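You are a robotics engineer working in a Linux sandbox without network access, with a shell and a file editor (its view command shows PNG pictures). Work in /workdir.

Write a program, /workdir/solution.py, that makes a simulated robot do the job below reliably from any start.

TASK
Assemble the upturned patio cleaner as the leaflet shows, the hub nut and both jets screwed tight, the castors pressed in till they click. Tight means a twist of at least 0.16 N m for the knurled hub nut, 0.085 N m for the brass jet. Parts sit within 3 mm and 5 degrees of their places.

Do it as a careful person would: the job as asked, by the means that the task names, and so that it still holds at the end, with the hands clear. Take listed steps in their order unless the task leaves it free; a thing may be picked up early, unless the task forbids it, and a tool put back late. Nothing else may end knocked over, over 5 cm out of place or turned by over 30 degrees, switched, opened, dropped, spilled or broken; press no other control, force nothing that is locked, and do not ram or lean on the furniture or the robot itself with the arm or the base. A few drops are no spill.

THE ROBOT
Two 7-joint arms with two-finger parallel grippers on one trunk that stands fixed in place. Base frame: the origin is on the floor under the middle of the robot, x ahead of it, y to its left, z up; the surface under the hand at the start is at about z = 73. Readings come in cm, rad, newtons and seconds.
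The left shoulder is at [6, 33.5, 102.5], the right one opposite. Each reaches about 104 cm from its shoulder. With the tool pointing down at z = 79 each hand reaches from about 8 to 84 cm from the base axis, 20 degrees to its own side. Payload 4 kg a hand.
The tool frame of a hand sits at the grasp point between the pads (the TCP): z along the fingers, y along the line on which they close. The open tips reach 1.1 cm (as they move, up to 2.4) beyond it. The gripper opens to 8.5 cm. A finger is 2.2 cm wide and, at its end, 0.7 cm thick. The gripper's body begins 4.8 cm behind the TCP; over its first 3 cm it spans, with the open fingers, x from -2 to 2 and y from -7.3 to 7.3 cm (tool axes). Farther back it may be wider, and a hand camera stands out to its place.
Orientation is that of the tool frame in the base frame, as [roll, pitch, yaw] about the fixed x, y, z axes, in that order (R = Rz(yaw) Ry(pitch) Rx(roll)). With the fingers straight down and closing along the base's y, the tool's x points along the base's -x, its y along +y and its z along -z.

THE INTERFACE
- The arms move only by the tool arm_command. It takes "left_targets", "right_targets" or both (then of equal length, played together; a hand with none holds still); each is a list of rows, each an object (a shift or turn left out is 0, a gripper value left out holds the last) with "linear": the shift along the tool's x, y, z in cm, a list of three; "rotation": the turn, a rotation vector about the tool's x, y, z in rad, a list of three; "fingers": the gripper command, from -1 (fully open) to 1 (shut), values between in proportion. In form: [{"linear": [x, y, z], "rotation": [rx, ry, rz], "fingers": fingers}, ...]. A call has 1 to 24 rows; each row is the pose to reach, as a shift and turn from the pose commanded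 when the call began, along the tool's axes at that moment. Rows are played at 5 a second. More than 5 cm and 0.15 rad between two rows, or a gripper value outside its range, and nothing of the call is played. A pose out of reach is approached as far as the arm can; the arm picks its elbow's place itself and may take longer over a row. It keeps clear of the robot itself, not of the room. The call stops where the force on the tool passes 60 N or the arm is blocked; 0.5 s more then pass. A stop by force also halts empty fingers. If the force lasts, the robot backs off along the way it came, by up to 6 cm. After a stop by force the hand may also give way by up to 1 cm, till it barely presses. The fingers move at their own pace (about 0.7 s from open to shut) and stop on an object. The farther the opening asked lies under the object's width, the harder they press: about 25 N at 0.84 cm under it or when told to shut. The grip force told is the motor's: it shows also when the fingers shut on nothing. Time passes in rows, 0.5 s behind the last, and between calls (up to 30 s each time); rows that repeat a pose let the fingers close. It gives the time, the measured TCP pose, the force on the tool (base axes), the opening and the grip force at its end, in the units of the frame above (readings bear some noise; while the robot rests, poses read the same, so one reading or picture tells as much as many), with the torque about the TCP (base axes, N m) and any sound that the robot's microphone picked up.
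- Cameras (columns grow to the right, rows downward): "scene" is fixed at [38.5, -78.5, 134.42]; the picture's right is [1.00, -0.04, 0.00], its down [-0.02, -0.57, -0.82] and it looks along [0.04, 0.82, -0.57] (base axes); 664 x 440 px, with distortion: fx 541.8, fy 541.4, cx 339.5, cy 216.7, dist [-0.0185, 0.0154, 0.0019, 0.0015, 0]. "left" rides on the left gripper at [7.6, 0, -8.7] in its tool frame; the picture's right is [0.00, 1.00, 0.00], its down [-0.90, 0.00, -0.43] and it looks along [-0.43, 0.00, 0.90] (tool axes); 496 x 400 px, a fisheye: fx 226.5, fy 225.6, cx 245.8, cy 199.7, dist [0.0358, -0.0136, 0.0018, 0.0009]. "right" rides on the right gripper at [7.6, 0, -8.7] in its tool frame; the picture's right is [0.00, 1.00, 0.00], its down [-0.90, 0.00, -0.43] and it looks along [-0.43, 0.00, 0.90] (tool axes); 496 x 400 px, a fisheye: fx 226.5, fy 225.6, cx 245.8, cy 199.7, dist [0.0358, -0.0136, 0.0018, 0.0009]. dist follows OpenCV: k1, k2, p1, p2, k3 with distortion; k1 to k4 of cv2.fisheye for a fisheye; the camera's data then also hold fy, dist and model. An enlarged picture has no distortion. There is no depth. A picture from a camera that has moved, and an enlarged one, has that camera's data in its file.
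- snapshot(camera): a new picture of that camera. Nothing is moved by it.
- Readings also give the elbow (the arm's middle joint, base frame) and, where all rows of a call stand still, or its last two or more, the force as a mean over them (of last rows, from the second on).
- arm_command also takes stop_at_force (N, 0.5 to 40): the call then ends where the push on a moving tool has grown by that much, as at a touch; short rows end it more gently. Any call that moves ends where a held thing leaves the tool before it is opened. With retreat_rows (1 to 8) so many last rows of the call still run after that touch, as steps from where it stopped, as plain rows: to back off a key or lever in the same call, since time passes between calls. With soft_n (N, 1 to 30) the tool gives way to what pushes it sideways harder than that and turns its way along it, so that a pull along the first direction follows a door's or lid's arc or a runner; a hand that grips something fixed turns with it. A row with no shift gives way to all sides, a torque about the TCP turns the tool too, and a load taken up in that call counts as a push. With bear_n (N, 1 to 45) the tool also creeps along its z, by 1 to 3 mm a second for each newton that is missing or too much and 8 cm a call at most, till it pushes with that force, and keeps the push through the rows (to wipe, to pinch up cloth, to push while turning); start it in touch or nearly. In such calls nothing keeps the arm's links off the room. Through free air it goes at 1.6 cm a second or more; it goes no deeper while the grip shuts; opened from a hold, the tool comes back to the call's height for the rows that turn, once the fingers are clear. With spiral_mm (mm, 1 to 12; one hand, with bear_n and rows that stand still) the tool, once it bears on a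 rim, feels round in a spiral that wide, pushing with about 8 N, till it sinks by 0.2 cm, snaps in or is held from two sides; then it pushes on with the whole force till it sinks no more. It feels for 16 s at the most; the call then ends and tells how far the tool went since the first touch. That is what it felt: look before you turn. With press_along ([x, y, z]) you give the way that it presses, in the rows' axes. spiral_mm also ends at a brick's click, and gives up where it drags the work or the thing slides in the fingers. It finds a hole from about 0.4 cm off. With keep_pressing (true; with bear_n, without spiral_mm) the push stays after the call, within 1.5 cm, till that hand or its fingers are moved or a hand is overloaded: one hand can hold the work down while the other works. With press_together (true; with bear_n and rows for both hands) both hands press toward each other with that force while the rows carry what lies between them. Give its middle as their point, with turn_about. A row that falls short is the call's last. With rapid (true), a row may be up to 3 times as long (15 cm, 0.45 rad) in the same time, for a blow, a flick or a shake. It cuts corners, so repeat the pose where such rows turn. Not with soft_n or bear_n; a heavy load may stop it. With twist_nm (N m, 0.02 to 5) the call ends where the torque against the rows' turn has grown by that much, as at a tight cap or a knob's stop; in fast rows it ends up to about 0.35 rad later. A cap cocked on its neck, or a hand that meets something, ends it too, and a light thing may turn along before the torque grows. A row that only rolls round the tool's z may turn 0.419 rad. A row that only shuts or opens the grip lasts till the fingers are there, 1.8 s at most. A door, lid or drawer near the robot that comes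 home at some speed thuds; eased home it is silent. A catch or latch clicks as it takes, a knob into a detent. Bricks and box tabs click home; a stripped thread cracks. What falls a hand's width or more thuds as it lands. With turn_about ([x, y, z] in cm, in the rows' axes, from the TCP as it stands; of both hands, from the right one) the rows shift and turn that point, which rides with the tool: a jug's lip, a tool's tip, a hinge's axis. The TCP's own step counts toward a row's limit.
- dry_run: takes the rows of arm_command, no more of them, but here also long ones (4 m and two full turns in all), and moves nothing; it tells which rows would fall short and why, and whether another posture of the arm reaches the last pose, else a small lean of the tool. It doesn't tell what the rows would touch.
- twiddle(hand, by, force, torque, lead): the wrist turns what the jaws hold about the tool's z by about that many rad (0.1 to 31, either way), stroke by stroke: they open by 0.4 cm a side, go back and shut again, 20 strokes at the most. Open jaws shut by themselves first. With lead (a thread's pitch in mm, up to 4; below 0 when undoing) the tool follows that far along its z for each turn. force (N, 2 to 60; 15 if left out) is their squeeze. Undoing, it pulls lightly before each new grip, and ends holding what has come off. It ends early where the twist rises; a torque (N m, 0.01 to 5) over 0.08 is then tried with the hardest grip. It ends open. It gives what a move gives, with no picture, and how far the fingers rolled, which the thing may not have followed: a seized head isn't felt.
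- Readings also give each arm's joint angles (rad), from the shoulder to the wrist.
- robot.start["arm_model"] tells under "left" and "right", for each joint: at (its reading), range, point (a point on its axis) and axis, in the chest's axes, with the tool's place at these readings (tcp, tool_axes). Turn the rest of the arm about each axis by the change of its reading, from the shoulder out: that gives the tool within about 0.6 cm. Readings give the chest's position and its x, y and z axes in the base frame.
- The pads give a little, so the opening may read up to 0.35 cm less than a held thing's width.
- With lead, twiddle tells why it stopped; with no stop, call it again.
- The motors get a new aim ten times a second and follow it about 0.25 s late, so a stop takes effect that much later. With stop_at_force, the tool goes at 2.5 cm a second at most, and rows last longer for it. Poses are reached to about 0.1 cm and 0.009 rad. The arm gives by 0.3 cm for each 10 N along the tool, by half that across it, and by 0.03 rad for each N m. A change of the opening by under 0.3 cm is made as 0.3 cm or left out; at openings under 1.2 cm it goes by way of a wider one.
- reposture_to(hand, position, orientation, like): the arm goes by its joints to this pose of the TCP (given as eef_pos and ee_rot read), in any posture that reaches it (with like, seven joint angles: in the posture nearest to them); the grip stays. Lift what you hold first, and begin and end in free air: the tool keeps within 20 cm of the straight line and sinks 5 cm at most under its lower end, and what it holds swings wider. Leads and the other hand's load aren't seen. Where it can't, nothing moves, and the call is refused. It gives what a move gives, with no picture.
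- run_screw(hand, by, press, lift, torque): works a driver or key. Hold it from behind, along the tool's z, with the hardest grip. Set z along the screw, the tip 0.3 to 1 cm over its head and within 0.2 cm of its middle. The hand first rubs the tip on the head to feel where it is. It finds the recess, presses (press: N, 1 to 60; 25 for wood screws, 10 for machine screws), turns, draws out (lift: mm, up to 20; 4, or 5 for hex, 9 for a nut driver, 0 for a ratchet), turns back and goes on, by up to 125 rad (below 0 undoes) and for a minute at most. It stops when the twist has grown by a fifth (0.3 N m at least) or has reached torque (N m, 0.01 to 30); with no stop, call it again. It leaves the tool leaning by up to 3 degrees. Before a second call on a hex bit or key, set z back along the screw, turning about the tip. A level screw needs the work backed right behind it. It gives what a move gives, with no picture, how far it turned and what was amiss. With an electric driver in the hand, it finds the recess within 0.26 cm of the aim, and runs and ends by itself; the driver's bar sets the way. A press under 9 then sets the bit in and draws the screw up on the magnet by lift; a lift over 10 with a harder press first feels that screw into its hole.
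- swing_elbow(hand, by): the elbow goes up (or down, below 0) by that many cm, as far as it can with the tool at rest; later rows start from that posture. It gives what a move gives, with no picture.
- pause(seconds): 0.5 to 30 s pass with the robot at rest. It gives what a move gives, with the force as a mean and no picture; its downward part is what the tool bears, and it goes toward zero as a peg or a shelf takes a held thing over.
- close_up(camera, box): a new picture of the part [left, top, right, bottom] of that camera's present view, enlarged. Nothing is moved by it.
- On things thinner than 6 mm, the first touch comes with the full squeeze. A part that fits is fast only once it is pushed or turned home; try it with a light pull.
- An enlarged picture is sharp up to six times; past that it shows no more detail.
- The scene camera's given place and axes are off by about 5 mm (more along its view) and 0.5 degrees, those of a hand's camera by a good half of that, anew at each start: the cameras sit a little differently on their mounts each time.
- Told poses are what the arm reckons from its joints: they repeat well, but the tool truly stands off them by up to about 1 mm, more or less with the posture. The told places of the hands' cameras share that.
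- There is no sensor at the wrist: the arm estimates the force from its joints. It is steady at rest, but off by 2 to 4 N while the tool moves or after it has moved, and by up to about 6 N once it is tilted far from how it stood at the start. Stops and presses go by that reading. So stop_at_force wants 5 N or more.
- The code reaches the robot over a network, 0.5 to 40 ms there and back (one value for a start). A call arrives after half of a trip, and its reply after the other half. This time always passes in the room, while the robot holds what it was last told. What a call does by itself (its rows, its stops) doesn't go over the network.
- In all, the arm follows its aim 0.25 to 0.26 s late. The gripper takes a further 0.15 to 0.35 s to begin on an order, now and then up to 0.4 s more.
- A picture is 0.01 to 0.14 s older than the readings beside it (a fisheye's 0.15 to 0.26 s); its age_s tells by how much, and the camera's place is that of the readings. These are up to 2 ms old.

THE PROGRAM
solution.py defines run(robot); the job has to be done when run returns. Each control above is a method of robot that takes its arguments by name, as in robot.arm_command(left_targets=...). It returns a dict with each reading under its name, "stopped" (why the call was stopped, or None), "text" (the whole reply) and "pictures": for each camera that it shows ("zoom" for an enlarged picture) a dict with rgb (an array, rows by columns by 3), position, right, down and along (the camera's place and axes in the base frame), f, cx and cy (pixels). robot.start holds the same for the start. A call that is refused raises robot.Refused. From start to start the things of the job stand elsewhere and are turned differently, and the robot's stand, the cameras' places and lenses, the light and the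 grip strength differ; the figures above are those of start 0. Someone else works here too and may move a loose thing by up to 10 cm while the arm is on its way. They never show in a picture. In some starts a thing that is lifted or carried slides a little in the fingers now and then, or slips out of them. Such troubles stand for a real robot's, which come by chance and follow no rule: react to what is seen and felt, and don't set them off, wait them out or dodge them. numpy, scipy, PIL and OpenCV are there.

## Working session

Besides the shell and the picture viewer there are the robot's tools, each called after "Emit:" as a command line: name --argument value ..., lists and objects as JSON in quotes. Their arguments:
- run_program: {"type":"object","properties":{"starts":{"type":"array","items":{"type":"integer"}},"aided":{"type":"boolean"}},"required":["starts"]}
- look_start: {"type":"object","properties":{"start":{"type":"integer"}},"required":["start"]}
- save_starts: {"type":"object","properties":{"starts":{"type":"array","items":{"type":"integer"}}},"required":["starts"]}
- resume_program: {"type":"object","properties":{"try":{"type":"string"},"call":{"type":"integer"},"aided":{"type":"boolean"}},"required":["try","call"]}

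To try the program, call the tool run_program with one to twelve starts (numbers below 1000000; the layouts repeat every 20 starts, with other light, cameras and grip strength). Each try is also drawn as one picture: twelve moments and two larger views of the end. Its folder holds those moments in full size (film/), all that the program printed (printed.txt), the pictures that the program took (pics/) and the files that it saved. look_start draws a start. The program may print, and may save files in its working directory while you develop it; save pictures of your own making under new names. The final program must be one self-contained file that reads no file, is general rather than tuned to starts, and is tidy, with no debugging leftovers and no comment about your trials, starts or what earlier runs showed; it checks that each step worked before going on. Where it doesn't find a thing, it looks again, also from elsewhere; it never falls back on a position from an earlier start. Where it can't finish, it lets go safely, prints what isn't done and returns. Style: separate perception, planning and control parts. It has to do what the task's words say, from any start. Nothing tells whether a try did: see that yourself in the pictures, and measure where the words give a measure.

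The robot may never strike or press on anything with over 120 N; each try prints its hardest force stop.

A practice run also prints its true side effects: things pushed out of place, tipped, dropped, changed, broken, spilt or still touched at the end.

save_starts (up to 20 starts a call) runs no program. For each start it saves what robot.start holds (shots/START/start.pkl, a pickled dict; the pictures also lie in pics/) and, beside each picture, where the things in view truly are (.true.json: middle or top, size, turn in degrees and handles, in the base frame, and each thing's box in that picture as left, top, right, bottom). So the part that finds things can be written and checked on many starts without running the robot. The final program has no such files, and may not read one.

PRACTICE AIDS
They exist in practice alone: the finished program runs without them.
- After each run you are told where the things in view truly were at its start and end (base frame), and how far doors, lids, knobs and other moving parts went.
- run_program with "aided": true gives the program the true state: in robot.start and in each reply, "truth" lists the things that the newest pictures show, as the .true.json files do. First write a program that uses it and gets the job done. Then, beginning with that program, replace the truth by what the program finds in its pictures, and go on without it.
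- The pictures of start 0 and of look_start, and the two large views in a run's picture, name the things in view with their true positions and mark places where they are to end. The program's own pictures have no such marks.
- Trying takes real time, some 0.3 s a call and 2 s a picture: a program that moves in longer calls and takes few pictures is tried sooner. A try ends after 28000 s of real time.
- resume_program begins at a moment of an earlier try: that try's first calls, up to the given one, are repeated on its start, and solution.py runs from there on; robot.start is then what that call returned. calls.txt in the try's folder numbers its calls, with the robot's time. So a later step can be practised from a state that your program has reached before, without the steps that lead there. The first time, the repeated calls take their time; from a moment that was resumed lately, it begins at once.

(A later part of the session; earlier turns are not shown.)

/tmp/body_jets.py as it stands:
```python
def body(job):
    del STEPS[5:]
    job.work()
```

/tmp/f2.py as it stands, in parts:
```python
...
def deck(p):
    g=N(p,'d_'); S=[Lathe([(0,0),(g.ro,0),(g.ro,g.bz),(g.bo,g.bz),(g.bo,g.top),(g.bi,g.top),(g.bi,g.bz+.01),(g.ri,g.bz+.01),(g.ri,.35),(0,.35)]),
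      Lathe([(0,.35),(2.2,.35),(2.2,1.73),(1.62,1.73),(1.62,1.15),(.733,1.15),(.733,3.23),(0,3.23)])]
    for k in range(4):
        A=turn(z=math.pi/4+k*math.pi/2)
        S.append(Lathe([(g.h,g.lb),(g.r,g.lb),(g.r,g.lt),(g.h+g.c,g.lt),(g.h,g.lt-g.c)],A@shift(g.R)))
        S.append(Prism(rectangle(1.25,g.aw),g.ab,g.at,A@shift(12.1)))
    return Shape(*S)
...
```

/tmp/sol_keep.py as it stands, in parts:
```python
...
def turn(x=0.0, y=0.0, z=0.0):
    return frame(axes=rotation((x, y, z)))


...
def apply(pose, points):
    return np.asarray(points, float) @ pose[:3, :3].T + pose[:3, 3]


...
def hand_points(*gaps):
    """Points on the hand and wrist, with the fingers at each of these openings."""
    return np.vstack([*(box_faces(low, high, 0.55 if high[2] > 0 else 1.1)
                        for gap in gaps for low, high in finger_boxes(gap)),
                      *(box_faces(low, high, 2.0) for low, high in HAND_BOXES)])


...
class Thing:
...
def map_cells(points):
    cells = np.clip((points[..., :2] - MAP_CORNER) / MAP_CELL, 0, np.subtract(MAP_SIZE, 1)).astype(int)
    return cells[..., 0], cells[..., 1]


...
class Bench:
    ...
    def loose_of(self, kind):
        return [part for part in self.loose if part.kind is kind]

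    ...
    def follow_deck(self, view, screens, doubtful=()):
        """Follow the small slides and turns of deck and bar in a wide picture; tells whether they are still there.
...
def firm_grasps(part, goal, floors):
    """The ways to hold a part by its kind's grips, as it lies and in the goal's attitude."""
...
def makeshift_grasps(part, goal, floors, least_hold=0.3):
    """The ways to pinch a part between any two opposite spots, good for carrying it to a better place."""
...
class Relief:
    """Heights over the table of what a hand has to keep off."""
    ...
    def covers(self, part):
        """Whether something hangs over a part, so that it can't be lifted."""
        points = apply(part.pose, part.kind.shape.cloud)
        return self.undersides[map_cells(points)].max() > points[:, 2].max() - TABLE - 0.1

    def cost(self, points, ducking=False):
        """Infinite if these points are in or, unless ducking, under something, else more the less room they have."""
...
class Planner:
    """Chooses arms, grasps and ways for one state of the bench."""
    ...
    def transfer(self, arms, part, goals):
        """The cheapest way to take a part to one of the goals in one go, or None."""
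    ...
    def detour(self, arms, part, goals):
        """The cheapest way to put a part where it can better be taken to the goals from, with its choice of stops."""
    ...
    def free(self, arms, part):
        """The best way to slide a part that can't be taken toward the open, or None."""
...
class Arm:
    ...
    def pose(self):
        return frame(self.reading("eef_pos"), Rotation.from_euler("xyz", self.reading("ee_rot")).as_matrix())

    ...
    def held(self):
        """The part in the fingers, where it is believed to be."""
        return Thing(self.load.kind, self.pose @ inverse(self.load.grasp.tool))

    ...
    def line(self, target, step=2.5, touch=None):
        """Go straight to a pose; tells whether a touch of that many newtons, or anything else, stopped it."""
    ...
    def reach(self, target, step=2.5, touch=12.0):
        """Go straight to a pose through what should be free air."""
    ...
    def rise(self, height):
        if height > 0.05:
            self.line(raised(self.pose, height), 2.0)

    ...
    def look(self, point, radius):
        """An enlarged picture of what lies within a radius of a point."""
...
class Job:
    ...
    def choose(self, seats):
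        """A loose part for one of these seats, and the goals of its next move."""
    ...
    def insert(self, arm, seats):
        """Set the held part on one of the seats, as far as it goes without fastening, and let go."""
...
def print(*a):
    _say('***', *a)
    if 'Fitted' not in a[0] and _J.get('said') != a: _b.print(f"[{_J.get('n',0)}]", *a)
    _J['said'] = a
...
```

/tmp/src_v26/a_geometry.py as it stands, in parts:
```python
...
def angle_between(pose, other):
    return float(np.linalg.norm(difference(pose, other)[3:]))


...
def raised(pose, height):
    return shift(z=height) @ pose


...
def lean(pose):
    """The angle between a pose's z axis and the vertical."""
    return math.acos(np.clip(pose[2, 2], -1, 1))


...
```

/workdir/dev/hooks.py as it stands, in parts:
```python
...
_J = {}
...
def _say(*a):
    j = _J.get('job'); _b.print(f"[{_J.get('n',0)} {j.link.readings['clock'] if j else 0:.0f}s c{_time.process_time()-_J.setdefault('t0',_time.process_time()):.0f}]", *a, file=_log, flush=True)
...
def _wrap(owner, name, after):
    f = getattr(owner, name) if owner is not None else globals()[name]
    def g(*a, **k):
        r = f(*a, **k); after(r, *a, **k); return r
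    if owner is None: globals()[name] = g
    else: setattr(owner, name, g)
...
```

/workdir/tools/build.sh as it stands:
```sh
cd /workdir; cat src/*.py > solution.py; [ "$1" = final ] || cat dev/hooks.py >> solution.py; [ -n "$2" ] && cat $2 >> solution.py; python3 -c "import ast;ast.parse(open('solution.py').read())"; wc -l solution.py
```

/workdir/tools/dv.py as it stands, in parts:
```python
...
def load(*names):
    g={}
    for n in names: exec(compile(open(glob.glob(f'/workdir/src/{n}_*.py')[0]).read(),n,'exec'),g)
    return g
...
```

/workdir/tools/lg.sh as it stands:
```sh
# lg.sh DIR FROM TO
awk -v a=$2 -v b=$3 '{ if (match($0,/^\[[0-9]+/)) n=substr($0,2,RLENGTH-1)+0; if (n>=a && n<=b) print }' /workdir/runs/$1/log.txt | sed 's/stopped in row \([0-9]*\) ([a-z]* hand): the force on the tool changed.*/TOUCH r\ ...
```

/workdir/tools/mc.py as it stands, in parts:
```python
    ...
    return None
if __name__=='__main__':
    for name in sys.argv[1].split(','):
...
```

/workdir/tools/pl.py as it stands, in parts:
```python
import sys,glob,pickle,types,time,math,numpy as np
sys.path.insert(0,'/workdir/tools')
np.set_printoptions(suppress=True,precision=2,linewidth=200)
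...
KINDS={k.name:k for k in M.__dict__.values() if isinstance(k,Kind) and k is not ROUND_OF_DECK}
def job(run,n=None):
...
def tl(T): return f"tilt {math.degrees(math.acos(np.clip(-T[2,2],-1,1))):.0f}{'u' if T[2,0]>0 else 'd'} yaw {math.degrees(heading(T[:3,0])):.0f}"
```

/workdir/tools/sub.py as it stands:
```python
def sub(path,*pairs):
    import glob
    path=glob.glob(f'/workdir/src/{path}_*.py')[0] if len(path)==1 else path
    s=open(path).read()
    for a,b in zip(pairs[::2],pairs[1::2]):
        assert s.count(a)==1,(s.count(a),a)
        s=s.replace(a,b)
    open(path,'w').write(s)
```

Emit:
resume_program --try "042_start124" --call 611 --aided true

```text
start 124: the program ran to its end; ended at 1073 s after 20 calls; force stops 0; side effects: pc jet1 is still touched; picture: runs/043_start124/film.png
truly, at the start (base frame, cm): patio cleaner deck middle [43.7, 8.4, 75.9], turned -90.0 degrees; ball bearing middle [35.4, 34.2, 73.6], turned -16.0 degrees; seal collar middle [40.5, 28.5, 73.4], turned 24.0 degrees; spray bar middle [27.9, 28.7, 73.6], turned -97.0 degrees; knurled hub nut middle [54.9, 34.0, 73.7], turned 27.0 degrees; castor middle [28.7, -8.4, 74.0], turned 135.0 degrees; castor middle [23.5, 5.6, 74.0], turned 126.0 degrees; castor middle [25.1, 14.1, 74.0], turned -141.0 degrees; castor middle [51.4, -6.5, 76.2], turned -67.0 degrees; brass jet middle [24.7, -1.8, 73.8], turned -9.0 degrees; brass jet middle [58.6, 5.1, 73.8], turned 33.0 degrees; grease tin middle [48.5, 42.3, 73.8], turned -75.0 degrees; brown mailer right inner wall middle [33.7, 43.7, 73.1], turned to -0.0 degrees (shut 90.0, open 0.0); brown mailer right lid wing middle [48.4, 51.8, 73.1], turned to 0.0 degrees (shut 90.0, open 0.0); brown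 mailer right back ear middle [41.0, 51.0, 73.1], turned to 0.0 degrees (shut 90.0, open 0.0); brown mailer right wall top middle [33.7, 46.7, 73.1], turned to -0.0 degrees (shut 90.0, open 0.0)
truly, at the end (base frame, cm): patio cleaner deck middle [43.6, 8.7, 75.9], turned -90.0 degrees; ball bearing middle [43.6, 8.7, 74.8], turned -15.0 degrees; seal collar middle [43.6, 8.7, 75.9], turned 10.0 degrees; spray bar middle [43.6, 8.7, 76.9], turned -87.0 degrees; knurled hub nut middle [43.6, 8.7, 78.3], turned -19.0 degrees; castor middle [28.7, -8.4, 74.0], turned 135.0 degrees; castor middle [23.5, 5.6, 74.0], turned 126.0 degrees; castor middle [25.1, 14.1, 74.0], turned -141.0 degrees; castor middle [51.4, -6.5, 76.2], turned -67.0 degrees; brass jet middle [44.0, 0.9, 78.1], turned -117.0 degrees; brass jet middle [43.2, 16.5, 78.1], turned -147.0 degrees; grease tin middle [48.5, 42.3, 73.8], turned -75.0 degrees; alloy pump head middle [31.0, -47.0, 75.5], turned -90.0 degrees; brown mailer right inner wall middle [33.7, 43.7, 73.1], turned to -0.0 degrees (shut 90.0, open 0.0); brown mailer right wall top middle [33.7, 46.7, 73.1], turned to -0.0 degrees (shut 90.0, open 0.0); leaflet middle [73.7, 1.4, 86.3], turned -87.0 degrees
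truly, parts that move: brown mailer right inner wall turns from 90 (shut) to 0 (open) degrees: -0 at the start, -0 to -0 on the way, -0 at the end; brown mailer right lid wing turns from 90 (shut) to 0 (open) degrees: 0 at the start, 0 to 0 on the way, 0 at the end; brown mailer right back ear turns from 90 (shut) to 0 (open) degrees: 0 at the start, 0 to 0 on the way, 0 at the end; brown mailer right wall top turns from 90 (shut) to 0 (open) degrees: -0 at the start, -0 to -0 on the way, -0 at the end; brown mailer right outer wall turns from 90 (shut) to 0 (open) degrees: -0 at the start, -0 to -0 on the way, -0 at the end; brown mailer right front ear turns from 90 (shut) to 0 (open) degrees: -0 at the start, -0 to -0 on the way, -0 at the end
[43.24, 16.5, 82.17] [0.8, 0.2, -0.9] {'bar': [([43.6, 8.6, 76.9], -87.0, 1)], 'nut': [([43.6, 8.6, 78.3], -19.0, 0)], 'jet': [([44.0, 0.8, 77.7], -116.0, 1), ([43.2, 16.6, 80.5], -147.0, 0)]}
[43.26, 16.5, 80.78] [0.7, -0.9, -0.9] {'bar': [([43.6, 8.6, 76.9], -87.0, 1)], 'nut': [([43.6, 8.6, 78.3], -19.0, 0)], 'jet': [([44.0, 0.8, 77.7], -116.0, 1), ([43.2, 16.6, 79.1], -147.0, 0)]}
[43.26, 16.51, 80.69] [0.7, -0.8, -0.5] {'bar': [([43.6, 8.6, 76.9], -87.0, 1)], 'nut': [([43.6, 8.6, 78.3], -19.0, 0)], 'jet': [([44.0, 0.8, 77.7], -116.0, 1), ([43.2, 16.6, 79.0], -147.0, 0)]}
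[43.25, 16.53, 80.55] [0.4, -0.9, -0.2] {'bar': [([43.6, 8.6, 76.9], -87.0, 1)], 'nut': [([43.6, 8.6, 78.3], -19.0, 0)], 'jet': [([44.0, 0.8, 77.7], -116.0, 1), ([43.2, 16.6, 78.9], -147.0, 0)]}
[43.25, 16.53, 80.47] [0.5, -1.2, -0.3] {'bar': [([43.6, 8.6, 76.9], -87.0, 2)], 'nut': [([43.6, 8.6, 78.3], -19.0, 0)], 'jet': [([44.0, 0.8, 77.7], -116.0, 2), ([43.2, 16.6, 78.8], -147.0, 0)]}
[43.24, 16.51, 80.36] [0.6, -1.0, -0.2] {'bar': [([43.6, 8.6, 76.9], -87.0, 1)], 'nut': [([43.6, 8.6, 78.3], -19.0, 0)], 'jet': [([44.0, 0.8, 77.7], -116.0, 1), ([43.2, 16.6, 78.6], -147.0, 0)]}
[43.27, 16.51, 80.2] [0.6, -1.1, -0.7] {'bar': [([43.6, 8.7, 76.9], -87.0, 1)], 'nut': [([43.6, 8.7, 78.3], -19.0, 0)], 'jet': [([43.9, 0.9, 77.8], -117.0, 1), ([43.2, 16.5, 78.5], -147.0, 0)]}
[43.27, 16.45, 80.08] [0.9, -1.9, -0.8] {'bar': [([43.6, 8.7, 76.9], -87.0, 1)], 'nut': [([43.6, 8.7, 78.3], -19.0, 0)], 'jet': [([44.0, 0.9, 77.8], -116.0, 1), ([43.2, 16.5, 78.4], -147.0, 1)]}
[43.28, 16.47, 80.03] [0.6, -0.6, 1.5] {'bar': [([43.6, 8.7, 76.9], -87.0, 0)], 'nut': [([43.6, 8.7, 78.3], -19.0, 0)], 'jet': [([44.0, 0.9, 77.9], -117.0, 0), ([43.2, 16.5, 78.3], -147.0, 0)]}
[43.29, 16.5, 79.9] [-0.2, -0.2, 2.6] {'bar': [([43.6, 8.7, 76.9], -87.0, 1)], 'nut': [([43.6, 8.7, 78.3], -19.0, 0)], 'jet': [([44.0, 0.9, 78.0], -117.0, 1), ([43.2, 16.5, 78.2], -147.0, 1)]}
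[43.28, 16.51, 79.76] [-0.2, 0.1, 2.8] {'bar': [([43.6, 8.7, 76.9], -87.0, 2)], 'nut': [([43.6, 8.7, 78.3], -19.0, 0)], 'jet': [([44.0, 0.9, 78.1], -117.0, 2), ([43.2, 16.5, 78.1], -147.0, 2)]}
```

```bash
cd /workdir && cat > /tmp/e3.py <<'E'
import sys; sys.path.insert(0,'tools')
from sub import sub
sub('g', '''        return list(firm_grasps(part, goal.pose, [*floors, (np.eye(4), part.kind.keep_off)]))
''', '''        keep_off = part.kind.keep_off + 0.5 * (part.kind is JET and lean(part.pose) < 0.4)
        return list(firm_grasps(part, goal.pose, [*floors, (np.eye(4), keep_off)]))
''')
sub('i', '''    def insert(self, arm, seats):
        """Set the held part on one of the seats, as far as it goes without fastening, and let go."""
        goal = self.aim(arm, seats)
        seat, home = goal.seat, goal.pose @ arm.load.grasp.tool

        def height():
            return arm.pose[2, 3] - home[2, 3] - seat.slack

        self.clicks_before[seat] = self.link.clicks
        self.seen.discard(seat)
        self.searched.add(seat)
        arm.reach(raised(home, seat.entry + 0.35), 1.0)
        arm.line(raised(home, seat.slack - 0.15), 0.1 if seat.twist else 0.25, touch=6.0)
        if not seat.twist:
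''', '''    def insert(self, arm, seats):
        """Set the held part on one of the seats, as far as it goes without fastening, and let go."""
        def height():
            return arm.pose[2, 3] - home[2, 3] - seat.slack

        for attempts_left in (2, 1, 0):
            goal = self.aim(arm, seats)
            seat, home = goal.seat, goal.pose @ arm.load.grasp.tool
            self.clicks_before[seat] = self.link.clicks
            self.seen.discard(seat)
            self.searched.add(seat)
            arm.reach(raised(home, seat.entry + 0.35), 1.0)
            arm.line(raised(home, seat.slack - 0.15), 0.1 if seat.twist else 0.25, touch=6.0)
            if not (attempts_left and seat.kind is JET and self.has_swung(arm, seat)):
                break
            arm.rise(2.5)
        if not seat.twist:
''', '''    def inspect(self, arm, seat):
''', '''    def has_swung(self, arm, seat):
        """Look whether the bar has swung this seat away from under the held part."""
        bench = self.bench
        believed, home = (bench.deck.pose, bench.bar_play), bench.home(seat)
        bench.follow_deck(arm.look((bench.deck.pose + home)[:3, 3] / 2, 14.0), [arm.held.screen])
        swing = angle_between(bench.home(seat), home)
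        bench.deck.pose, bench.bar_play = believed
        return swing > 0.045

    def inspect(self, arm, seat):
''', '''                    self.stale |= setback.changed or str(setback) in setbacks[-1:]
''', '''                    repeats = len(list(itertools.takewhile(str(setback).__eq__, reversed(setbacks))))
                    self.stale |= setback.changed or repeats % 2 == 1
''')
E
python3 /tmp/e3.py; grep -n "def swing\|def angle_between" -A3 src/a_geometry.py | head; sh tools/lg.sh 042_start130 240 570 175 | grep -v "seat s0.[6-9]\|twiddle\|mount\|^ *castor\|^ *deck" | tail -42
```

```text
77:def angle_between(pose, other):
78-    return float(np.linalg.norm(difference(pose, other)[3:]))
79-
80-
--
111:def swing(start, end):
112-    """The shortest turn that takes one direction to another."""
113-    axis = np.cross(start, end)
114-    size = np.linalg.norm(axis)
[338] TRUE brass jet [44.5 -5. 73.8] 88.0 tilt 90
[338] {'bear_n': 8.0} [41.69, -3.7, 75.36] F [4.4, -3.6, 7.7] gap 0.0 
[342] part brass jet s0.73 lean 90 [44.53 -5.16 73.8 ] [ 1.45 -0.42 -0.01 -0. -0.01 0. ]
[342] CHOOSE brass jet [44.53 -5.16 73.8 ] right cost 1.99 w1.95 grasp 1.72 spare 0.7 pick tilt 17d camyaw -91 place tilt 17d camyaw -91 [40.6 -3.91 73.8 ] SLIDE pinch [ 0.92 
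[345] part brass jet s0.81 lean 90 [44.57 -5.16 73.8 ] [ 0.03 -0.01 0. 0. -0. -0.01]
[348] {'sf': 6.0} [43.77, -4.71, 77.11] F [1.2, -1.8, 1.8] gap 2.62 TOUCH r5
[349] {'sf': 6.0} [43.73, -4.71, 77.1] F [1.8, -2.2, 1.5] gap 2.62 TOUCH r3
[349] *** Setback: a finger met something at the brass jet
[412] survey True votes 0.45 
 brass jet 44.5,-5.0,73.8 88 lean 90 s0.58
[412] CHOOSE brass jet [44.52 -5.04 73.8 ] right cost 9.85 w0.00 grasp 0.16 spare 0.0 pick tilt 0d camyaw 68 place tilt 0d camyaw 68 [40.59 -3.79 73.8 ] SLIDE press [0. 0. 0.]
[418] part brass jet s0.78 lean 90 [44.39 -5.03 73.8 ] [-0.13 0.01 0. -0. -0. 0. ]
[422] {'bear_n': 8.0} [41.59, -3.43, 75.37] F [5.7, -4.8, 6.9] gap 0.0 
[426] part brass jet s0.74 lean 90 [44.4 -5.06 73.8 ] [ 1.49 -0.65 -0. 0. 0. -0.06]
[426] CHOOSE brass jet [44.4 -5.06 73.8 ] right cost 5.07 w1.95 grasp 1.27 spare 1.4 pick tilt 0d camyaw -95 place tilt 0u camyaw 30 [ 44.49 -16.84 73.8 ] STOPOVER
[430] part brass jet s0.79 lean 90 [44.51 -5.26 73.8 ] [ 0.11 -0.19 0. 0. 0. 0.01]
[434] part brass jet s0.84 lean 90 [44.5 -5.25 73.8 ] [-0.02 0.01 0. 0. 0. 0. ]
[434] *** Setback: the brass jet lies otherwise than planned for
[436] CHOOSE brass jet [44.5 -5.25 73.8 ] right cost 13.06 w0.00 grasp 0.18 spare 0.0 pick tilt 0u camyaw 90 place tilt 0u camyaw 90 [41.86 -4.49 73.81] SLIDE press [0. 0. 0.]
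[441] part brass jet s0.79 lean 90 [44.37 -5.1 73.81] [-0.12 0.14 0. -0. 0. -0.03]
[445] part brass jet s0.77 lean 90 [44.5 -5.29 73.81] [ 0.12 -0.18 0. -0. 0. 0.02]
[449] part brass jet s0.80 lean 91 [44.37 -5.09 73.81] [-0.12 0.19 0. -0. 0. -0.02]
[452] {'sf': 6.0} [43.54, -4.26, 76.93] F [0.4, -1.2, 1.9] gap 2.62 TOUCH r5
[453] {'sf': 6.0} [43.54, -4.22, 76.94] F [0.3, 0.0, 0.5] gap 2.62 TOUCH r3
[453] *** Setback: a finger met something at the brass jet
[515] survey True votes 0.45 
 brass jet 44.5,-5.1,73.8 85 lean 90 s0.59
[515] CHOOSE brass jet [44.49 -5.13 73.8 ] left cost 6.11 w1.95 grasp 1.28 spare 0.7 pick tilt 0d camyaw -95 place tilt 0u camyaw 30 [ 44.49 -16.84 73.8 ] STOPOVER
[518] part brass jet s0.76 lean 90 [44.4 -5.19 73.8 ] [-0.09 -0.06 0. 0. 0. 0.01]
[522] part brass jet s0.81 lean 90 [44.39 -5.21 73.8 ] [-0.01 -0.02 -0. 0. -0. -0.02]
[531] TRUE brass jet [ 44.1 -15.9 73.8] 60.0 tilt 90
[532] CHOOSE brass jet [ 44. -16. 73.8] right cost 2.24 w1.85 grasp 1.33 spare 1.4 pick tilt 35d camyaw -30 place tilt 55u camyaw 74 [48.14 16.23 76.68] seat
[540] part brass jet s0.88 lean 90 [ 44.25 -15.95 73.8 ] [ 0.25 0.05 -0. 0. -0. 0. ]
[544] part brass jet s0.88 lean 90 [ 44.27 -15.97 73.8 ] [ 0.02 -0.02 -0. -0. -0. -0. ]
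[552] held s0.88 [ 0.06 -0.15 0. 0. 0.02 -0.01] gap [1.82]
[557] held s0.86 [-0. -0. 0.02 0. 0. -0. ] gap [1.82]
[561] release [ 0.03 -0.06 0.54] F [-0.2, -2.4, 4.5]
[562] TRUE brass jet [47.5 16.2 78.3] -146.0 tilt 32
[562] TRUE brass jet [48.3 0.6 77.9] -12.0 tilt 0
[566] stance brass jet [-0.04 -0.43 0.61] lean 0.621 yaw 53 s0.77
[566] *** Setback: the brass jet doesn't sit right
[567] CHOOSE brass jet [47.37 16.1 78.2 ] left cost 3.01 w2.02 grasp 1.58 spare 1.4 pick tilt 0u camyaw -110 place tilt 40u camyaw -138 [48.02 25.38 73.28] STOPOVER
```

```bash
cd /workdir && sed -i 's/        swing = angle_between(bench.home(seat), home)/        angle = angle_between(bench.home(seat), home)/; s/        return swing > 0.045/        return angle > 0.045/' src/i_task.py; grep -E "CHOOSE|part brass|TRUE|Setback" runs/042_start130/log.txt | awk '{n=substr($1,2)+0; if (n>215 && n<343) print}' | cut -c1-200; grep -m1 -A14 survey runs/042_start130/log.txt | grep "rack\|deck"; python3 tools/mm.py 042_start130:345 042_start130:418 042_start130:430 042_start130:518
```

```text
[230 489s c77] CHOOSE brass jet [63.39 -2.04 73.8 ] left cost 2.24 w1.85 grasp 1.32 spare 1.4 pick tilt 35d camyaw 155 place tilt 55u camyaw -105 [48.    0.59 76.79] seat
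[235 498s c78]  part brass jet s0.86 lean 90 [63.17 -2.03 73.79] [-0.22  0.01 -0.01 -0.    0.    0.01]
[239 506s c78]  part brass jet s0.86 lean 90 [63.17 -2.03 73.79] [0. 0. 0. 0. 0. 0.]
[260 534s c80]    TRUE brass jet [48.   0.6 78.1] -14.0 tilt 2
[281 658s c81]    TRUE brass jet [48.   0.6 77.7] -10.0 tilt 2
[287 673s c88] CHOOSE brass jet [44.32 -5.24 73.8 ] left cost 0.90 w0.00 grasp 0.18 spare 0.0 pick tilt 0d camyaw -90 place tilt 0d camyaw -90 [40.42 -4.25 73.8 ] SLIDE press [0. 0. 0.] [-2.96  1.22  
[291 684s c89]  part brass jet s0.79 lean 90 [44.28 -5.41 73.8 ] [-0.04 -0.17 -0.   -0.    0.   -0.  ]
[294 689s c92]  part brass jet s0.81 lean 90 [44.27 -5.43 73.8 ] [-0.01 -0.02 -0.   -0.    0.    0.01]
[302 709s c94]  part brass jet s0.70 lean 90 [44.39 -5.5  73.8 ] [ 1.6  -0.68 -0.    0.   -0.   -0.28]
[302 709s c101] CHOOSE brass jet [44.39 -5.5  73.8 ] right cost -1.45 w1.95 grasp 1.83 spare 0.7 pick tilt 17u camyaw 89 place tilt 17u camyaw 89 [40.46 -4.25 73.8 ] SLIDE pinch [ 0.92 -0.38 -0.  ] [-
[309 729s c102]  part brass jet s0.77 lean 90 [44.39 -5.42 73.8 ] [ 0.    0.08  0.    0.    0.   -0.02]
[312 735s c104]  part brass jet s0.79 lean 90 [44.4 -5.4 73.8] [ 0.    0.02  0.   -0.    0.    0.02]
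[315 740s c107]  part brass jet s0.80 lean 90 [44.39 -5.4  73.8 ] [-0.01 -0.    0.   -0.    0.   -0.02]
[323 759s c108]  part brass jet s0.74 lean 90 [44.41 -5.18 73.8 ] [ 1.5  -0.39 -0.    0.   -0.01  0.02]
[323 759s c114] CHOOSE brass jet [44.41 -5.18 73.8 ] right cost 2.69 w1.95 grasp 1.72 spare 0.7 pick tilt 17u camyaw 88 place tilt 17u camyaw 88 [41.77 -4.46 73.8 ] SLIDE pinch [ 0.92 -0.38 -0.  ] [-1
[326 769s c115]  part brass jet s0.77 lean 90 [44.41 -5.23 73.8 ] [ 0.   -0.05  0.   -0.    0.   -0.02]
[331 785s c118]  part brass jet s0.77 lean 90 [44.57 -5.37 73.8 ] [ 0.16 -0.13  0.    0.    0.    0.03]
[334 789s c120]  part brass jet s0.78 lean 90 [44.56 -5.35 73.81] [-0.01  0.02  0.    0.    0.   -0.  ]
[338 804s c120]    TRUE brass jet [44.5 -5.  73.8] 88.0 tilt 90
[342 808s c121]  part brass jet s0.73 lean 90 [44.53 -5.16 73.8 ] [ 1.45 -0.42 -0.01 -0.   -0.01  0.  ]
[342 808s c127] CHOOSE brass jet [44.53 -5.16 73.8 ] right cost 1.99 w1.95 grasp 1.72 spare 0.7 pick tilt 17d camyaw -91 place tilt 17d camyaw -91 [40.6  -3.91 73.8 ] SLIDE pinch [ 0.92 -0.38 -0.  ] [
      deck 48.1,8.5,75.7 90 lean 0 s0.77 
      castor rack 47.1,-8.0,74.1 0 lean 0 s0.94 
```

View /tmp/m.png

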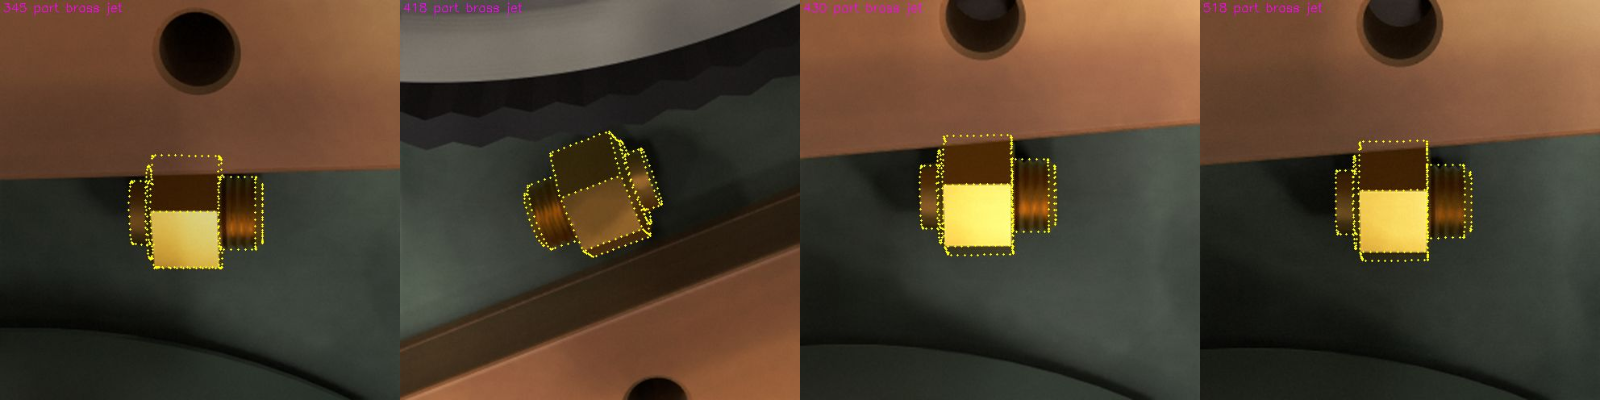

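```bash
cd /workdir && ls runs/042_start130/state*.pkl | sed 's/.*state//' | sort -n | tr '\n' ' '; cat > /tmp/t9.py <<'E'
import sys; sys.path.insert(0,'/workdir/tools')
from pl import *
S=[s for st in STEPS for s in st]
def load(run,n):
    J=job(run,66); b=J.bench
    d=pickle.load(open(f'runs/{run}/state{n}.pkl','rb'))
    b.fitted={S[i]:p for i,p in d['fitted'].items()}; b.bar_play=d['play']; b.deck.pose=d['things'][0][1]; J.done={S[i] for i in d['done']}
    b.loose=[Thing(KINDS[nm],p,s) for nm,p,s in d['things'] if nm not in('deck','castor rack')]
    b.clutter=d['clutter'].astype(np.float32).repeat(2,0).repeat(2,1)
    return J
if __name__=='__main__':
    J=load('042_start130',287); b=J.bench
    part=b.loose_of(JET)[0]; seats=[s for s in STEPS[4] if s not in J.done]
    P=Planner(b,part,seats); print(part.middle,'covers',P.relief.covers(part))
    floors=[(part.pose,73.09)]
    gs=list(makeshift_grasps(part,part.pose,floors)); print(len(gs))
    for spare in (1.4,.7):
      for g in gs:
        T=part.pose@g.tool
        if abs(T[0,1])>.9 and abs(T[2,2])>.9 and T[1,0]>0:
            pts=apply(T,hand_points(round(g.width,1),round(g.width+spare,1))); c=map_cells(pts); h=pts[:,2]-73
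            i=(P.relief.tight[c]-h).argmax()
            if spare<1: print(tl(T),T[:3,3],f'w{g.width:.2f} c{g.cost:.2f}',round(P.relief.cost(pts),2),pts[i])
E
python3 /tmp/t9.py
```

```text
66.pkl 99.pkl 132.pkl 164.pkl 230.pkl 287.pkl 302.pkl 323.pkl 342.pkl 412.pkl 426.pkl 436.pkl 515.pkl 532.pkl 567.pkl 589.pkl 665.pkl 734.pkl 752.pkl 771.pkl 838.pkl 857.pkl 929.pkl 948.pkl [44.32 -5.24 73.8 ] covers False
402
tilt 0u yaw 74 [44.54 -4.47 75.49] w2.13 c1.93 inf [45.93 -6.01 73.09]
tilt 0u yaw 74 [44.46 -4.75 75.49] w2.13 c1.37 inf [45.85 -6.29 73.09]
tilt 0u yaw 74 [44.38 -5.03 75.49] w2.13 c1.07 inf [45.92 -6.04 73.09]
tilt 0u yaw 74 [44.3  -5.31 75.49] w2.13 c1.05 inf [45.84 -6.32 73.09]
tilt 0u yaw 74 [44.22 -5.6  75.49] w2.13 c1.23 inf [45.91 -6.07 73.09]
tilt 0u yaw 74 [44.14 -5.88 75.49] w2.13 c1.84 inf [45.83 -6.36 73.09]
tilt 17u yaw 74 [44.31 -5.31 75.71] w2.13 c1.56 inf [45.9  -6.11 73.09]
tilt 17u yaw 74 [44.22 -5.6  75.71] w2.13 c1.59 inf [45.82 -6.4  73.09]
tilt 17u yaw 74 [44.14 -5.89 75.71] w2.13 c1.76 inf [45.4  -6.6  73.09]
tilt 17u yaw 74 [44.06 -6.18 75.71] w2.13 c1.96 inf [42.96 -6.22 73.09]
tilt 17d yaw 74 [44.55 -4.46 75.71] w2.13 c1.87 inf [44.01 -2.49 76.63]
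tilt 17d yaw 74 [44.46 -4.75 75.71] w2.13 c1.68 inf [44.   -2.55 77.08]
tilt 17d yaw 74 [44.38 -5.04 75.71] w2.13 c1.53 inf [45.87 -6.2  73.41]
tilt 17d yaw 74 [44.3  -5.33 75.71] w2.13 c1.86 inf [46.27 -6.07 73.31]
tilt 0u yaw 89 [44.33 -4.77 75.49] w2.11 c1.61 inf [47.6  -3.32 77.39]
tilt 0u yaw 89 [44.33 -5.06 75.49] w2.11 c1.16 inf [46.06 -6.18 73.09]
tilt 0u yaw 89 [44.32 -5.35 75.49] w2.11 c1.15 inf [46.05 -6.47 73.09]
tilt 0u yaw 89 [44.32 -5.64 75.49] w2.11 c1.45 inf [46.06 -6.21 73.09]
tilt 0u yaw 89 [44.31 -5.93 75.49] w2.11 c2.00 inf [46.05 -6.51 73.09]
tilt 17u yaw 89 [44.32 -5.35 75.71] w2.11 c1.70 inf [46.06 -6.04 74.13]
tilt 17u yaw 89 [44.32 -5.64 75.71] w2.11 c1.70 inf [46.06 -6.01 73.09]
tilt 17u yaw 89 [44.31 -5.94 75.71] w2.11 c1.87 inf [46.06 -6.31 73.09]
tilt 17d yaw 89 [44.33 -4.47 75.71] w2.11 c1.91 inf [46.1  -3.19 76.2 ]
tilt 17d yaw 89 [44.33 -4.76 75.71] w2.11 c1.73 inf [46.26 -3.04 76.63]
tilt 17d yaw 89 [44.33 -5.06 75.71] w2.11 c1.58 inf [47.45 -3.34 76.69]
tilt 17d yaw 89 [44.32 -5.35 75.71] w2.11 c2.08 inf [46.06 -6.09 73.41]
tilt 0u yaw 104 [44.08 -4.3  75.49] w1.95 c1.66 inf [45.12 -2.9  73.09]
tilt 0u yaw 104 [44.15 -4.57 75.49] w1.95 c1.56 inf [45.87 -3.   73.14]
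tilt 0u yaw 104 [44.22 -4.84 75.49] w1.95 c1.28 inf [43.52 -6.15 73.09]
tilt 0u yaw 104 [44.29 -5.11 75.49] w1.95 c0.95 inf [43.59 -6.42 73.09]
tilt 0u yaw 104 [44.35 -5.37 75.49] w1.95 c0.96 inf [46.27 -6.02 73.09]
tilt 0u yaw 104 [44.42 -5.64 75.49] w1.95 c1.29 inf [46.34 -6.29 73.09]
tilt 0u yaw 104 [44.49 -5.91 75.49] w1.95 c1.56 inf [46.41 -6.56 73.09]
tilt 0u yaw 104 [44.56 -6.18 75.49] w1.95 c1.67 inf [46.34 -6.3  73.09]
tilt 17u yaw 104 [44.31 -5.21 75.71] w1.95 c1.73 inf [45.87 -3.02 73.79]
tilt 17u yaw 104 [44.39 -5.51 75.71] w1.95 c1.40 inf [43.5  -6.09 73.09]
tilt 17u yaw 104 [44.46 -5.81 75.71] w1.95 c1.21 inf [43.58 -6.39 73.09]
tilt 17u yaw 104 [44.54 -6.11 75.71] w1.95 c1.58 inf [46.27 -6.03 73.09]
tilt 17d yaw 104 [44.1  -4.37 75.71] w1.95 c1.53 inf [45.88 -3.05 74.7 ]
tilt 17d yaw 104 [44.18 -4.67 75.71] w1.95 c1.24 inf [45.92 -3.2  75.22]
tilt 17d yaw 104 [44.25 -4.97 75.71] w1.95 c1.46 inf [45.92 -3.19 76.25]
tilt 17d yaw 104 [44.33 -5.27 75.71] w1.95 c1.66 inf [46.52 -2.91 76.63]
```

```bash
cd /workdir && sh tools/lg.sh 042_start130 295 338 150 | grep -v "part brass\|CHOOSE"; grep -h "CHOOSE brass" runs/*_start{10,50,90,110}/log.txt | grep "\[4[345]\.[0-9]* *-[45]" | cut -c1-175 | tail -12
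```

```text
[298] {'bear_n': 8.0} [41.57, -3.62, 75.36] F [3.0, -3.0, 7.0] gap 0.0 
[319] {'bear_n': 8.0} [41.38, -3.77, 75.36] F [5.8, -3.9, 8.3] gap 0.0 
[338] TRUE brass jet [44.5 -5. 73.8] 88.0 tilt 90
[338] {'bear_n': 8.0} [41.69, -3.7, 75.36] F [4.4, -3.6, 7.7] gap 0.0 
[770 1263s c540] CHOOSE brass jet [44.37 -5.33 73.8 ] right cost 5.11 w2.11 grasp 1.61 spare 1.4 pick tilt 0u camyaw 90 place tilt 0u camyaw 15 [ 43.51 -15.16  73.8 ] STOPOVER
[450 767s c271] CHOOSE brass jet [44.49 -5.5  73.8 ] right cost 5.44 w2.00 grasp 1.74 spare 1.4 pick tilt 0u camyaw -91 place tilt 0u camyaw 105 [ 43.51 -15.16  73.8 ] STOPOVEgrep: runs/*_start10/log.txt: No such file or directory
```

```bash
cd /workdir && cat > /tmp/e4.py <<'E'
import sys; sys.path.insert(0,'tools')
from sub import sub
sub('g', '''    """Heights over the table of what a hand has to keep off."""

    def __init__(self, things, clutter, spared=()):
''', '''    """Heights over the table of what a hand has to keep off, with a small margin unless it is to fit snugly."""

    def __init__(self, things, clutter, snug, spared=()):
''', '''        self.bare = heights
''', '''        self.snug = snug
        self.bare = heights
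''', '''        tight, roomy, clutter = ((layer[cells] - heights).max()
                                 for layer in (self.bare if ducking else self.tight, self.roomy, self.clutter))
        return math.inf if tight > -0.02 else 1.5 * min(max(roomy, 0), 1) + 2.0 * min(max(clutter, 0), 4)
''', '''        tight, roomy, clutter = ((layer[cells] - heights).max() for layer in (
            self.bare if ducking or self.snug else self.tight, self.roomy, self.clutter))
        grazes = 0.3 * math.sqrt((self.tight[cells] > heights).sum()) if self.snug else 0.0
        return math.inf if tight > -0.02 else grazes + 1.5 * min(max(roomy, 0), 1) + 2.0 * min(max(clutter, 0), 4)
''', '''    def __init__(self, bench, without=None, seats=()):
''', '''    def __init__(self, bench, without=None, seats=(), snug=False):
''', '''Relief(things, bench.clutter)
        self.relief_round_seats = Relief(things, bench.clutter, spared) if spared else self.relief
''', '''Relief(things, bench.clutter, snug)
        self.relief_round_seats = Relief(things, bench.clutter, False, spared) if spared else self.relief
''')
sub('i', '''        """A loose part for one of these seats, and the goals of its next move."""
''', '''        """A loose part for one of these seats, and the goals of its next move.

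        Where no grasp has room to spare, snug grasps and slides toward the open are tried in turn.
        """
        def transfers(snug):
            planners = [(Planner(self.bench, part, seats, snug), part) for part in parts]
            found = [(planner.transfer(self.arms, part, goals), goals) for planner, part in planners]
            for planner, part in planners:
                if not any(move and move.cost < 4.5 for move, _ in found):
                    found.append(planner.detour(self.arms, part, goals))
            return [option for option in found if option[0]]

        def slides():
            moves = (Planner(self.bench, part, seats).free(self.arms, part) for part in parts)
            return [(move, []) for move in moves if move]

''', '''        planners = [(Planner(self.bench, part, seats), part) for part in parts]
        options = [(planner.transfer(self.arms, part, goals), goals) for planner, part in planners]
        for planner, part in planners:
            if not any(move and move.cost < 4.5 for move, _ in options):
                options.append(planner.detour(self.arms, part, goals))
        if not any(move for move, _ in options):
            options = [(planner.free(self.arms, part), []) for planner, part in planners]
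        options = [(move, goals) for move, goals in options if move]
        if not options:
''', '''        options = transfers(False) or (slides() if self.snug else [])
        self.snug = not options
        options = options or transfers(True) or slides()
        if not options:
''', '''                planner = Planner(self.bench, part, seats)
                move = planner.free''', '''                planner = Planner(self.bench, part, seats, self.snug and not sliding)
                move = planner.free''', '''        self.stale = True
        self.errand = None
''', '''        self.stale = True
        self.snug = False
        self.errand = None
''')
E
python3 /tmp/e4.py; cat > /tmp/t10.py <<'E'
exec(open('/tmp/t9.py').read().split("if __name__")[0])
for n in (287,302,323,342,412):
    J=load('042_start130',n); seats=[s for s in STEPS[4] if s not in J.done]
    for k in range(2):
        t=time.time(); m,_=J.choose(seats); T=m.part.pose@m.grasp.tool
        print(n,J.snug,type(m).__name__,getattr(m,'manner',''),m.arm.side,f'{m.cost:.1f}',tl(T),T[:3,3],f'w{m.grasp.width:.2f} sp{m.grasp.spare}',m.goal.pose[:3,3],f'{time.time()-t:.0f}s')
E
python3 /tmp/t10.py; cat tools/res.py
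```

```text
287 True Move  right 6.4 tilt 0d yaw -91 [44.33 -4.77 75.49] w2.11 sp1.4 [ 44.   -15.03  73.8 ] 7s
287 False Slide press right 1.0 tilt 0d yaw 90 [43.86 -4.84 76.92] w0.00 sp0.0 [40.42 -4.25 73.8 ] 6s
302 True Move  right 6.3 tilt 0d yaw -91 [44.41 -4.8  75.49] w1.95 sp1.4 [ 44.   -15.03  73.8 ] 7s
302 False Slide pinch right -1.4 tilt 17u yaw 89 [43.48 -4.77 75.71] w1.95 sp0.7 [40.46 -4.25 73.8 ] 6s
323 True Move  right 6.0 tilt 0d yaw -92 [44.42 -4.76 75.5 ] w1.95 sp1.4 [ 44.   -15.03  73.8 ] 7s
323 False Slide press left 1.0 tilt 0d yaw -112 [44.08 -4.67 76.92] w0.00 sp0.0 [40.48 -3.93 73.8 ] 6s
342 True Move  right 6.0 tilt 0d yaw -91 [44.54 -4.74 75.49] w1.95 sp1.4 [ 45.   -15.03  73.8 ] 6s
342 False Slide press left 1.0 tilt 0u yaw -112 [44.2  -4.65 76.92] w0.00 sp0.0 [40.6  -3.91 73.8 ] 6s
412 True Move  right 5.7 tilt 0d yaw -92 [44.53 -4.62 75.5 ] w1.95 sp1.4 [ 45.   -15.03  73.8 ] 7s
412 False Slide press right 0.9 tilt 0d yaw 68 [44.27 -4.57 76.98] w0.00 sp0.0 [40.59 -3.79 73.8 ] 6s
# res.py RUN N [body.py] : build a solution that resumes from stateN.pkl (or the bench pkl before N)
import sys,glob,pickle,base64,zlib,os,numpy as np
run,n=sys.argv[1],int(sys.argv[2]); D=f'/workdir/runs/{run}/'
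num=lambda f,t:int(f.split(t)[-1][:-4])
fs=[f for f in glob.glob(D+'state*.pkl') if num(f,'state')<=n]
if fs: d=pickle.load(open(max(fs,key=lambda f:num(f,'state')),'rb'))
else:
    sys.path.insert(0,'/workdir/tools'); import pl
    k=max(num(f,'bench') for f in glob.glob(D+'bench*.pkl') if num(f,'bench')<=n); J=pl.job(run,k); b=J.bench
    S=[s for st in pl.STEPS for s in st]; s=dict(J.link.readings); s.pop('truth',None)
    s['pictures']={k:{**p,'rgb':np.zeros((*p['rgb'].shape[:2],0),np.uint8)} for k,p in s['pictures'].items()}
    d=dict(things=[(t.kind.name,t.pose,float(t.score)) for t in [b.deck,*b.rack,*b.loose]],clutter=b.clutter[::2,::2].astype(np.float16),mounts={a.side:a.mount for a in J.arms},parked={a.side:False for a in J.arms},fitted={S.index(s):p for s,p in b.fitted.items()},done=[S.index(s) for s in J.done],votes=1,play=0,start=s)
body=open(sys.argv[3]).read() if len(sys.argv)>3 else 'def body(job):\n    try: job.work()\n    finally: job.finish()\n'
open('/tmp/extra.py','w').write(f'''
import base64 as _64, zlib as _z
_D = _pickle.loads(_z.decompress(_64.b64decode({base64.b64encode(zlib.compress(pickle.dumps(d)))!r})))
{body}
def run(robot):
    import types
    now = robot.start
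    job = Job(types.SimpleNamespace(start=_D['start']))
    job.link.robot = robot; job.link.readings = now if 'left_eef_pos' in now else robot.pause(seconds=0.5)
    _J['n'] = {n}
    _restore(job, _D)
    body(job)
''')
os.system('sh /workdir/tools/build.sh dev /tmp/extra.py')
```

```bash
cd /workdir && python3 tools/res.py 042_start130 287 /tmp/body_jets.py
```

```text
2739 solution.py
```

Emit:
resume_program --try "042_start130" --call 287 --aided true

```text
start 130: the program ran to its end; ended at 932 s after 107 calls; force stops 0; side effects: none; picture: runs/044_start130/film.png
truly, at the start (base frame, cm): patio cleaner deck middle [48.0, 8.5, 75.9], turned -90.0 degrees; ball bearing middle [53.3, 29.1, 73.6], turned 139.0 degrees; seal collar middle [29.0, 11.8, 73.4], turned 55.0 degrees; spray bar middle [39.8, 32.3, 73.6], turned -23.0 degrees; knurled hub nut middle [31.8, 4.9, 73.7], turned -57.0 degrees; castor middle [63.1, 12.4, 74.0], turned 86.0 degrees; castor middle [40.8, 23.2, 74.0], turned -2.0 degrees; castor middle [31.6, 18.6, 74.0], turned 113.0 degrees; castor middle [58.2, -17.5, 74.0], turned -117.0 degrees; brass jet middle [44.3, -5.3, 73.8], turned 104.0 degrees; brass jet middle [63.3, -2.1, 73.8], turned -115.0 degrees; grease tin middle [53.5, 42.3, 73.8], turned -75.0 degrees; cup seal middle [49.8, -23.8, 73.4], turned -90.0 degrees; hollow dowel middle [56.5, -24.0, 73.6], turned -90.0 degrees; cup seal middle [42.9, -24.1, 73.4], turned -90.0 degrees; seal retainer middle [49.7, -30.4, 73.5], turned -90.0 degrees
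truly, at the end (base frame, cm): patio cleaner deck middle [47.9, 8.5, 75.9], turned -90.0 degrees; ball bearing middle [47.9, 8.4, 74.8], turned 110.0 degrees; seal collar middle [47.9, 8.5, 75.9], turned 68.0 degrees; spray bar middle [47.9, 8.5, 76.9], turned -90.0 degrees; knurled hub nut middle [47.9, 8.5, 78.3], turned -25.0 degrees; castor middle [63.1, 12.4, 74.0], turned 86.0 degrees; castor middle [40.8, 23.2, 74.0], turned -2.0 degrees; castor middle [31.6, 18.6, 74.0], turned 113.0 degrees; castor middle [58.2, -17.5, 74.0], turned -117.0 degrees; brass jet middle [47.9, 16.3, 77.9], turned 150.0 degrees; brass jet middle [47.9, 0.7, 77.9], turned -14.0 degrees; alloy pump head middle [36.0, -47.0, 75.5], turned -90.0 degrees; grease tin middle [53.5, 42.3, 73.8], turned -75.0 degrees; leaflet middle [80.3, 3.3, 86.3], turned -98.0 degrees; brown mailer right inner wall middle [38.7, 43.7, 73.1], turned to -0.0 degrees (shut 90.0, open 0.0); brown mailer right wall top middle [38.7, 46.7, 73.1], turned to -0.0 degrees (shut 90.0, open 0.0)
truly, parts that move: brown mailer right inner wall turns from 90 (shut) to 0 (open) degrees: -0 at the start, -0 to -0 on the way, -0 at the end; brown mailer right lid wing turns from 90 (shut) to 0 (open) degrees: 0 at the start, 0 to 0 on the way, 0 at the end; brown mailer right back ear turns from 90 (shut) to 0 (open) degrees: 0 at the start, 0 to 0 on the way, 0 at the end; brown mailer right wall top turns from 90 (shut) to 0 (open) degrees: -0 at the start, -0 to -0 on the way, -0 at the end; brown mailer right outer wall turns from 90 (shut) to 0 (open) degrees: -0 at the start, -0 to -0 on the way, -0 at the end; brown mailer right front ear turns from 90 (shut) to 0 (open) degrees: -0 at the start, -0 to -0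 on the way, -0 at the end
```

```bash
cd /workdir && cat >> dev/hooks.py <<'E'
_wrap(Job, 'has_swung', lambda r, j, a, s: _say(' swung', r, _J.get('deck', '')))
E
ls runs/042_start124/state5*.pkl; for x in 122:238 131:315; do r=042_start${x%:*}; grep -m1 -A14 survey runs/$r/log.txt | grep "jet"; sh tools/lg.sh $r $((${x#*:}-8)) $((${x#*:}+70)) 130 | grep "jet"; done; sh tools/lg.sh 042_start123 98 112 150; python3 tools/res.py 042_start124 552 /tmp/body_jets.py
```

```text
runs/042_start124/state535.pkl
runs/042_start124/state553.pkl
runs/042_start124/state586.pkl
[234] stance brass jet [-0.02 0.04 -0.3 ] lean 0.013 yaw -5 s0.00
[238] stance brass jet [ 0.02 -0.04 -0.31] lean 0.009 yaw -5 s0.00
[238] *** Setback: no brass jet is to be seen
 brass jet 33.4,-27.2,73.8 42 lean 90 s0.58 
 brass jet 63.2,-16.4,73.8 -128 lean 90 s0.52
[300] CHOOSE brass jet [ 33.35 -27.25 73.8 ] right cost 2.02 w1.85 grasp 1.32 spare 1.4 pick tilt 35d camyaw -48 place tilt 54u ca
[304] part brass jet s0.85 lean 90 [ 33.3 -27.17 73.8 ] [-0.06 0.08 0. -0. 0. 0. ]
[308] part brass jet s0.86 lean 90 [ 33.27 -27.15 73.81] [-0.03 0.02 0. -0. -0. 0. ]
      brass jet 25.2,-7.8,73.8 73 lean 90 s0.61
[310] TRUE brass jet [ 42.6 -15.3 77.7] -30.0 tilt 2
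[315] stance brass jet [-0. -0. -0.02] lean 0.022 yaw 60 s0.86
[315] *** Fitted: brass jet
[315] *** Setback: no brass jet is to be seen
 brass jet 54.6,-22.6,73.8 4 lean 90 s0.58
[378] CHOOSE brass jet [ 54.62 -22.6 73.8 ] right cost 4.24 w1.95 grasp 1.72 spare 1.4 pick tilt 17u camyaw 4 place tilt 17u camya
[381] part brass jet s0.73 lean 90 [ 54.54 -22.64 73.81] [-0.08 -0.04 0. -0. -0. -0.01]
[385] part brass jet s0.75 lean 90 [ 54.5 -22.59 73.81] [-0.05 0.05 0.01 -0. -0. 0. ]
[98] seat s0.87 [ 0. -0. -0. -0. 0. 0.] deckz 73.00 | deck s0.67 [ 0.02 0.05 -0.02 -0. ] play 0.0
[98] stance ball bearing [-0.04 -0.04 0.02] lean 0.016 yaw -120 s0.94
[98] *** Fitted: ball bearing
[98] CHOOSE blue collar [33.12 -3.69 73.38] left cost 0.68 w2.80 grasp 1.05 spare 1.4 pick tilt 0d camyaw -149 place tilt 0d camyaw -73 [55.85 4.51 75
[103] part blue collar s0.96 lean 0 [33.25 -3.69 73.38] [ 0.13 -0. 0. 0. -0. -0.01]
[107] part blue collar s0.91 lean 0 [33.29 -3.67 73.38] [ 0.05 0.01 0. 0. -0. -0.01]
[108] TRUE seal collar [ 36.2 -11.4 73.4] -72.0 tilt 0
[110] *** Setback: the fingers missed the blue collar
2740 solution.py
```

```bash
cd /workdir && python3 tools/res.py 042_start124 553 /tmp/body_jets.py
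```

```text
2740 solution.py
```

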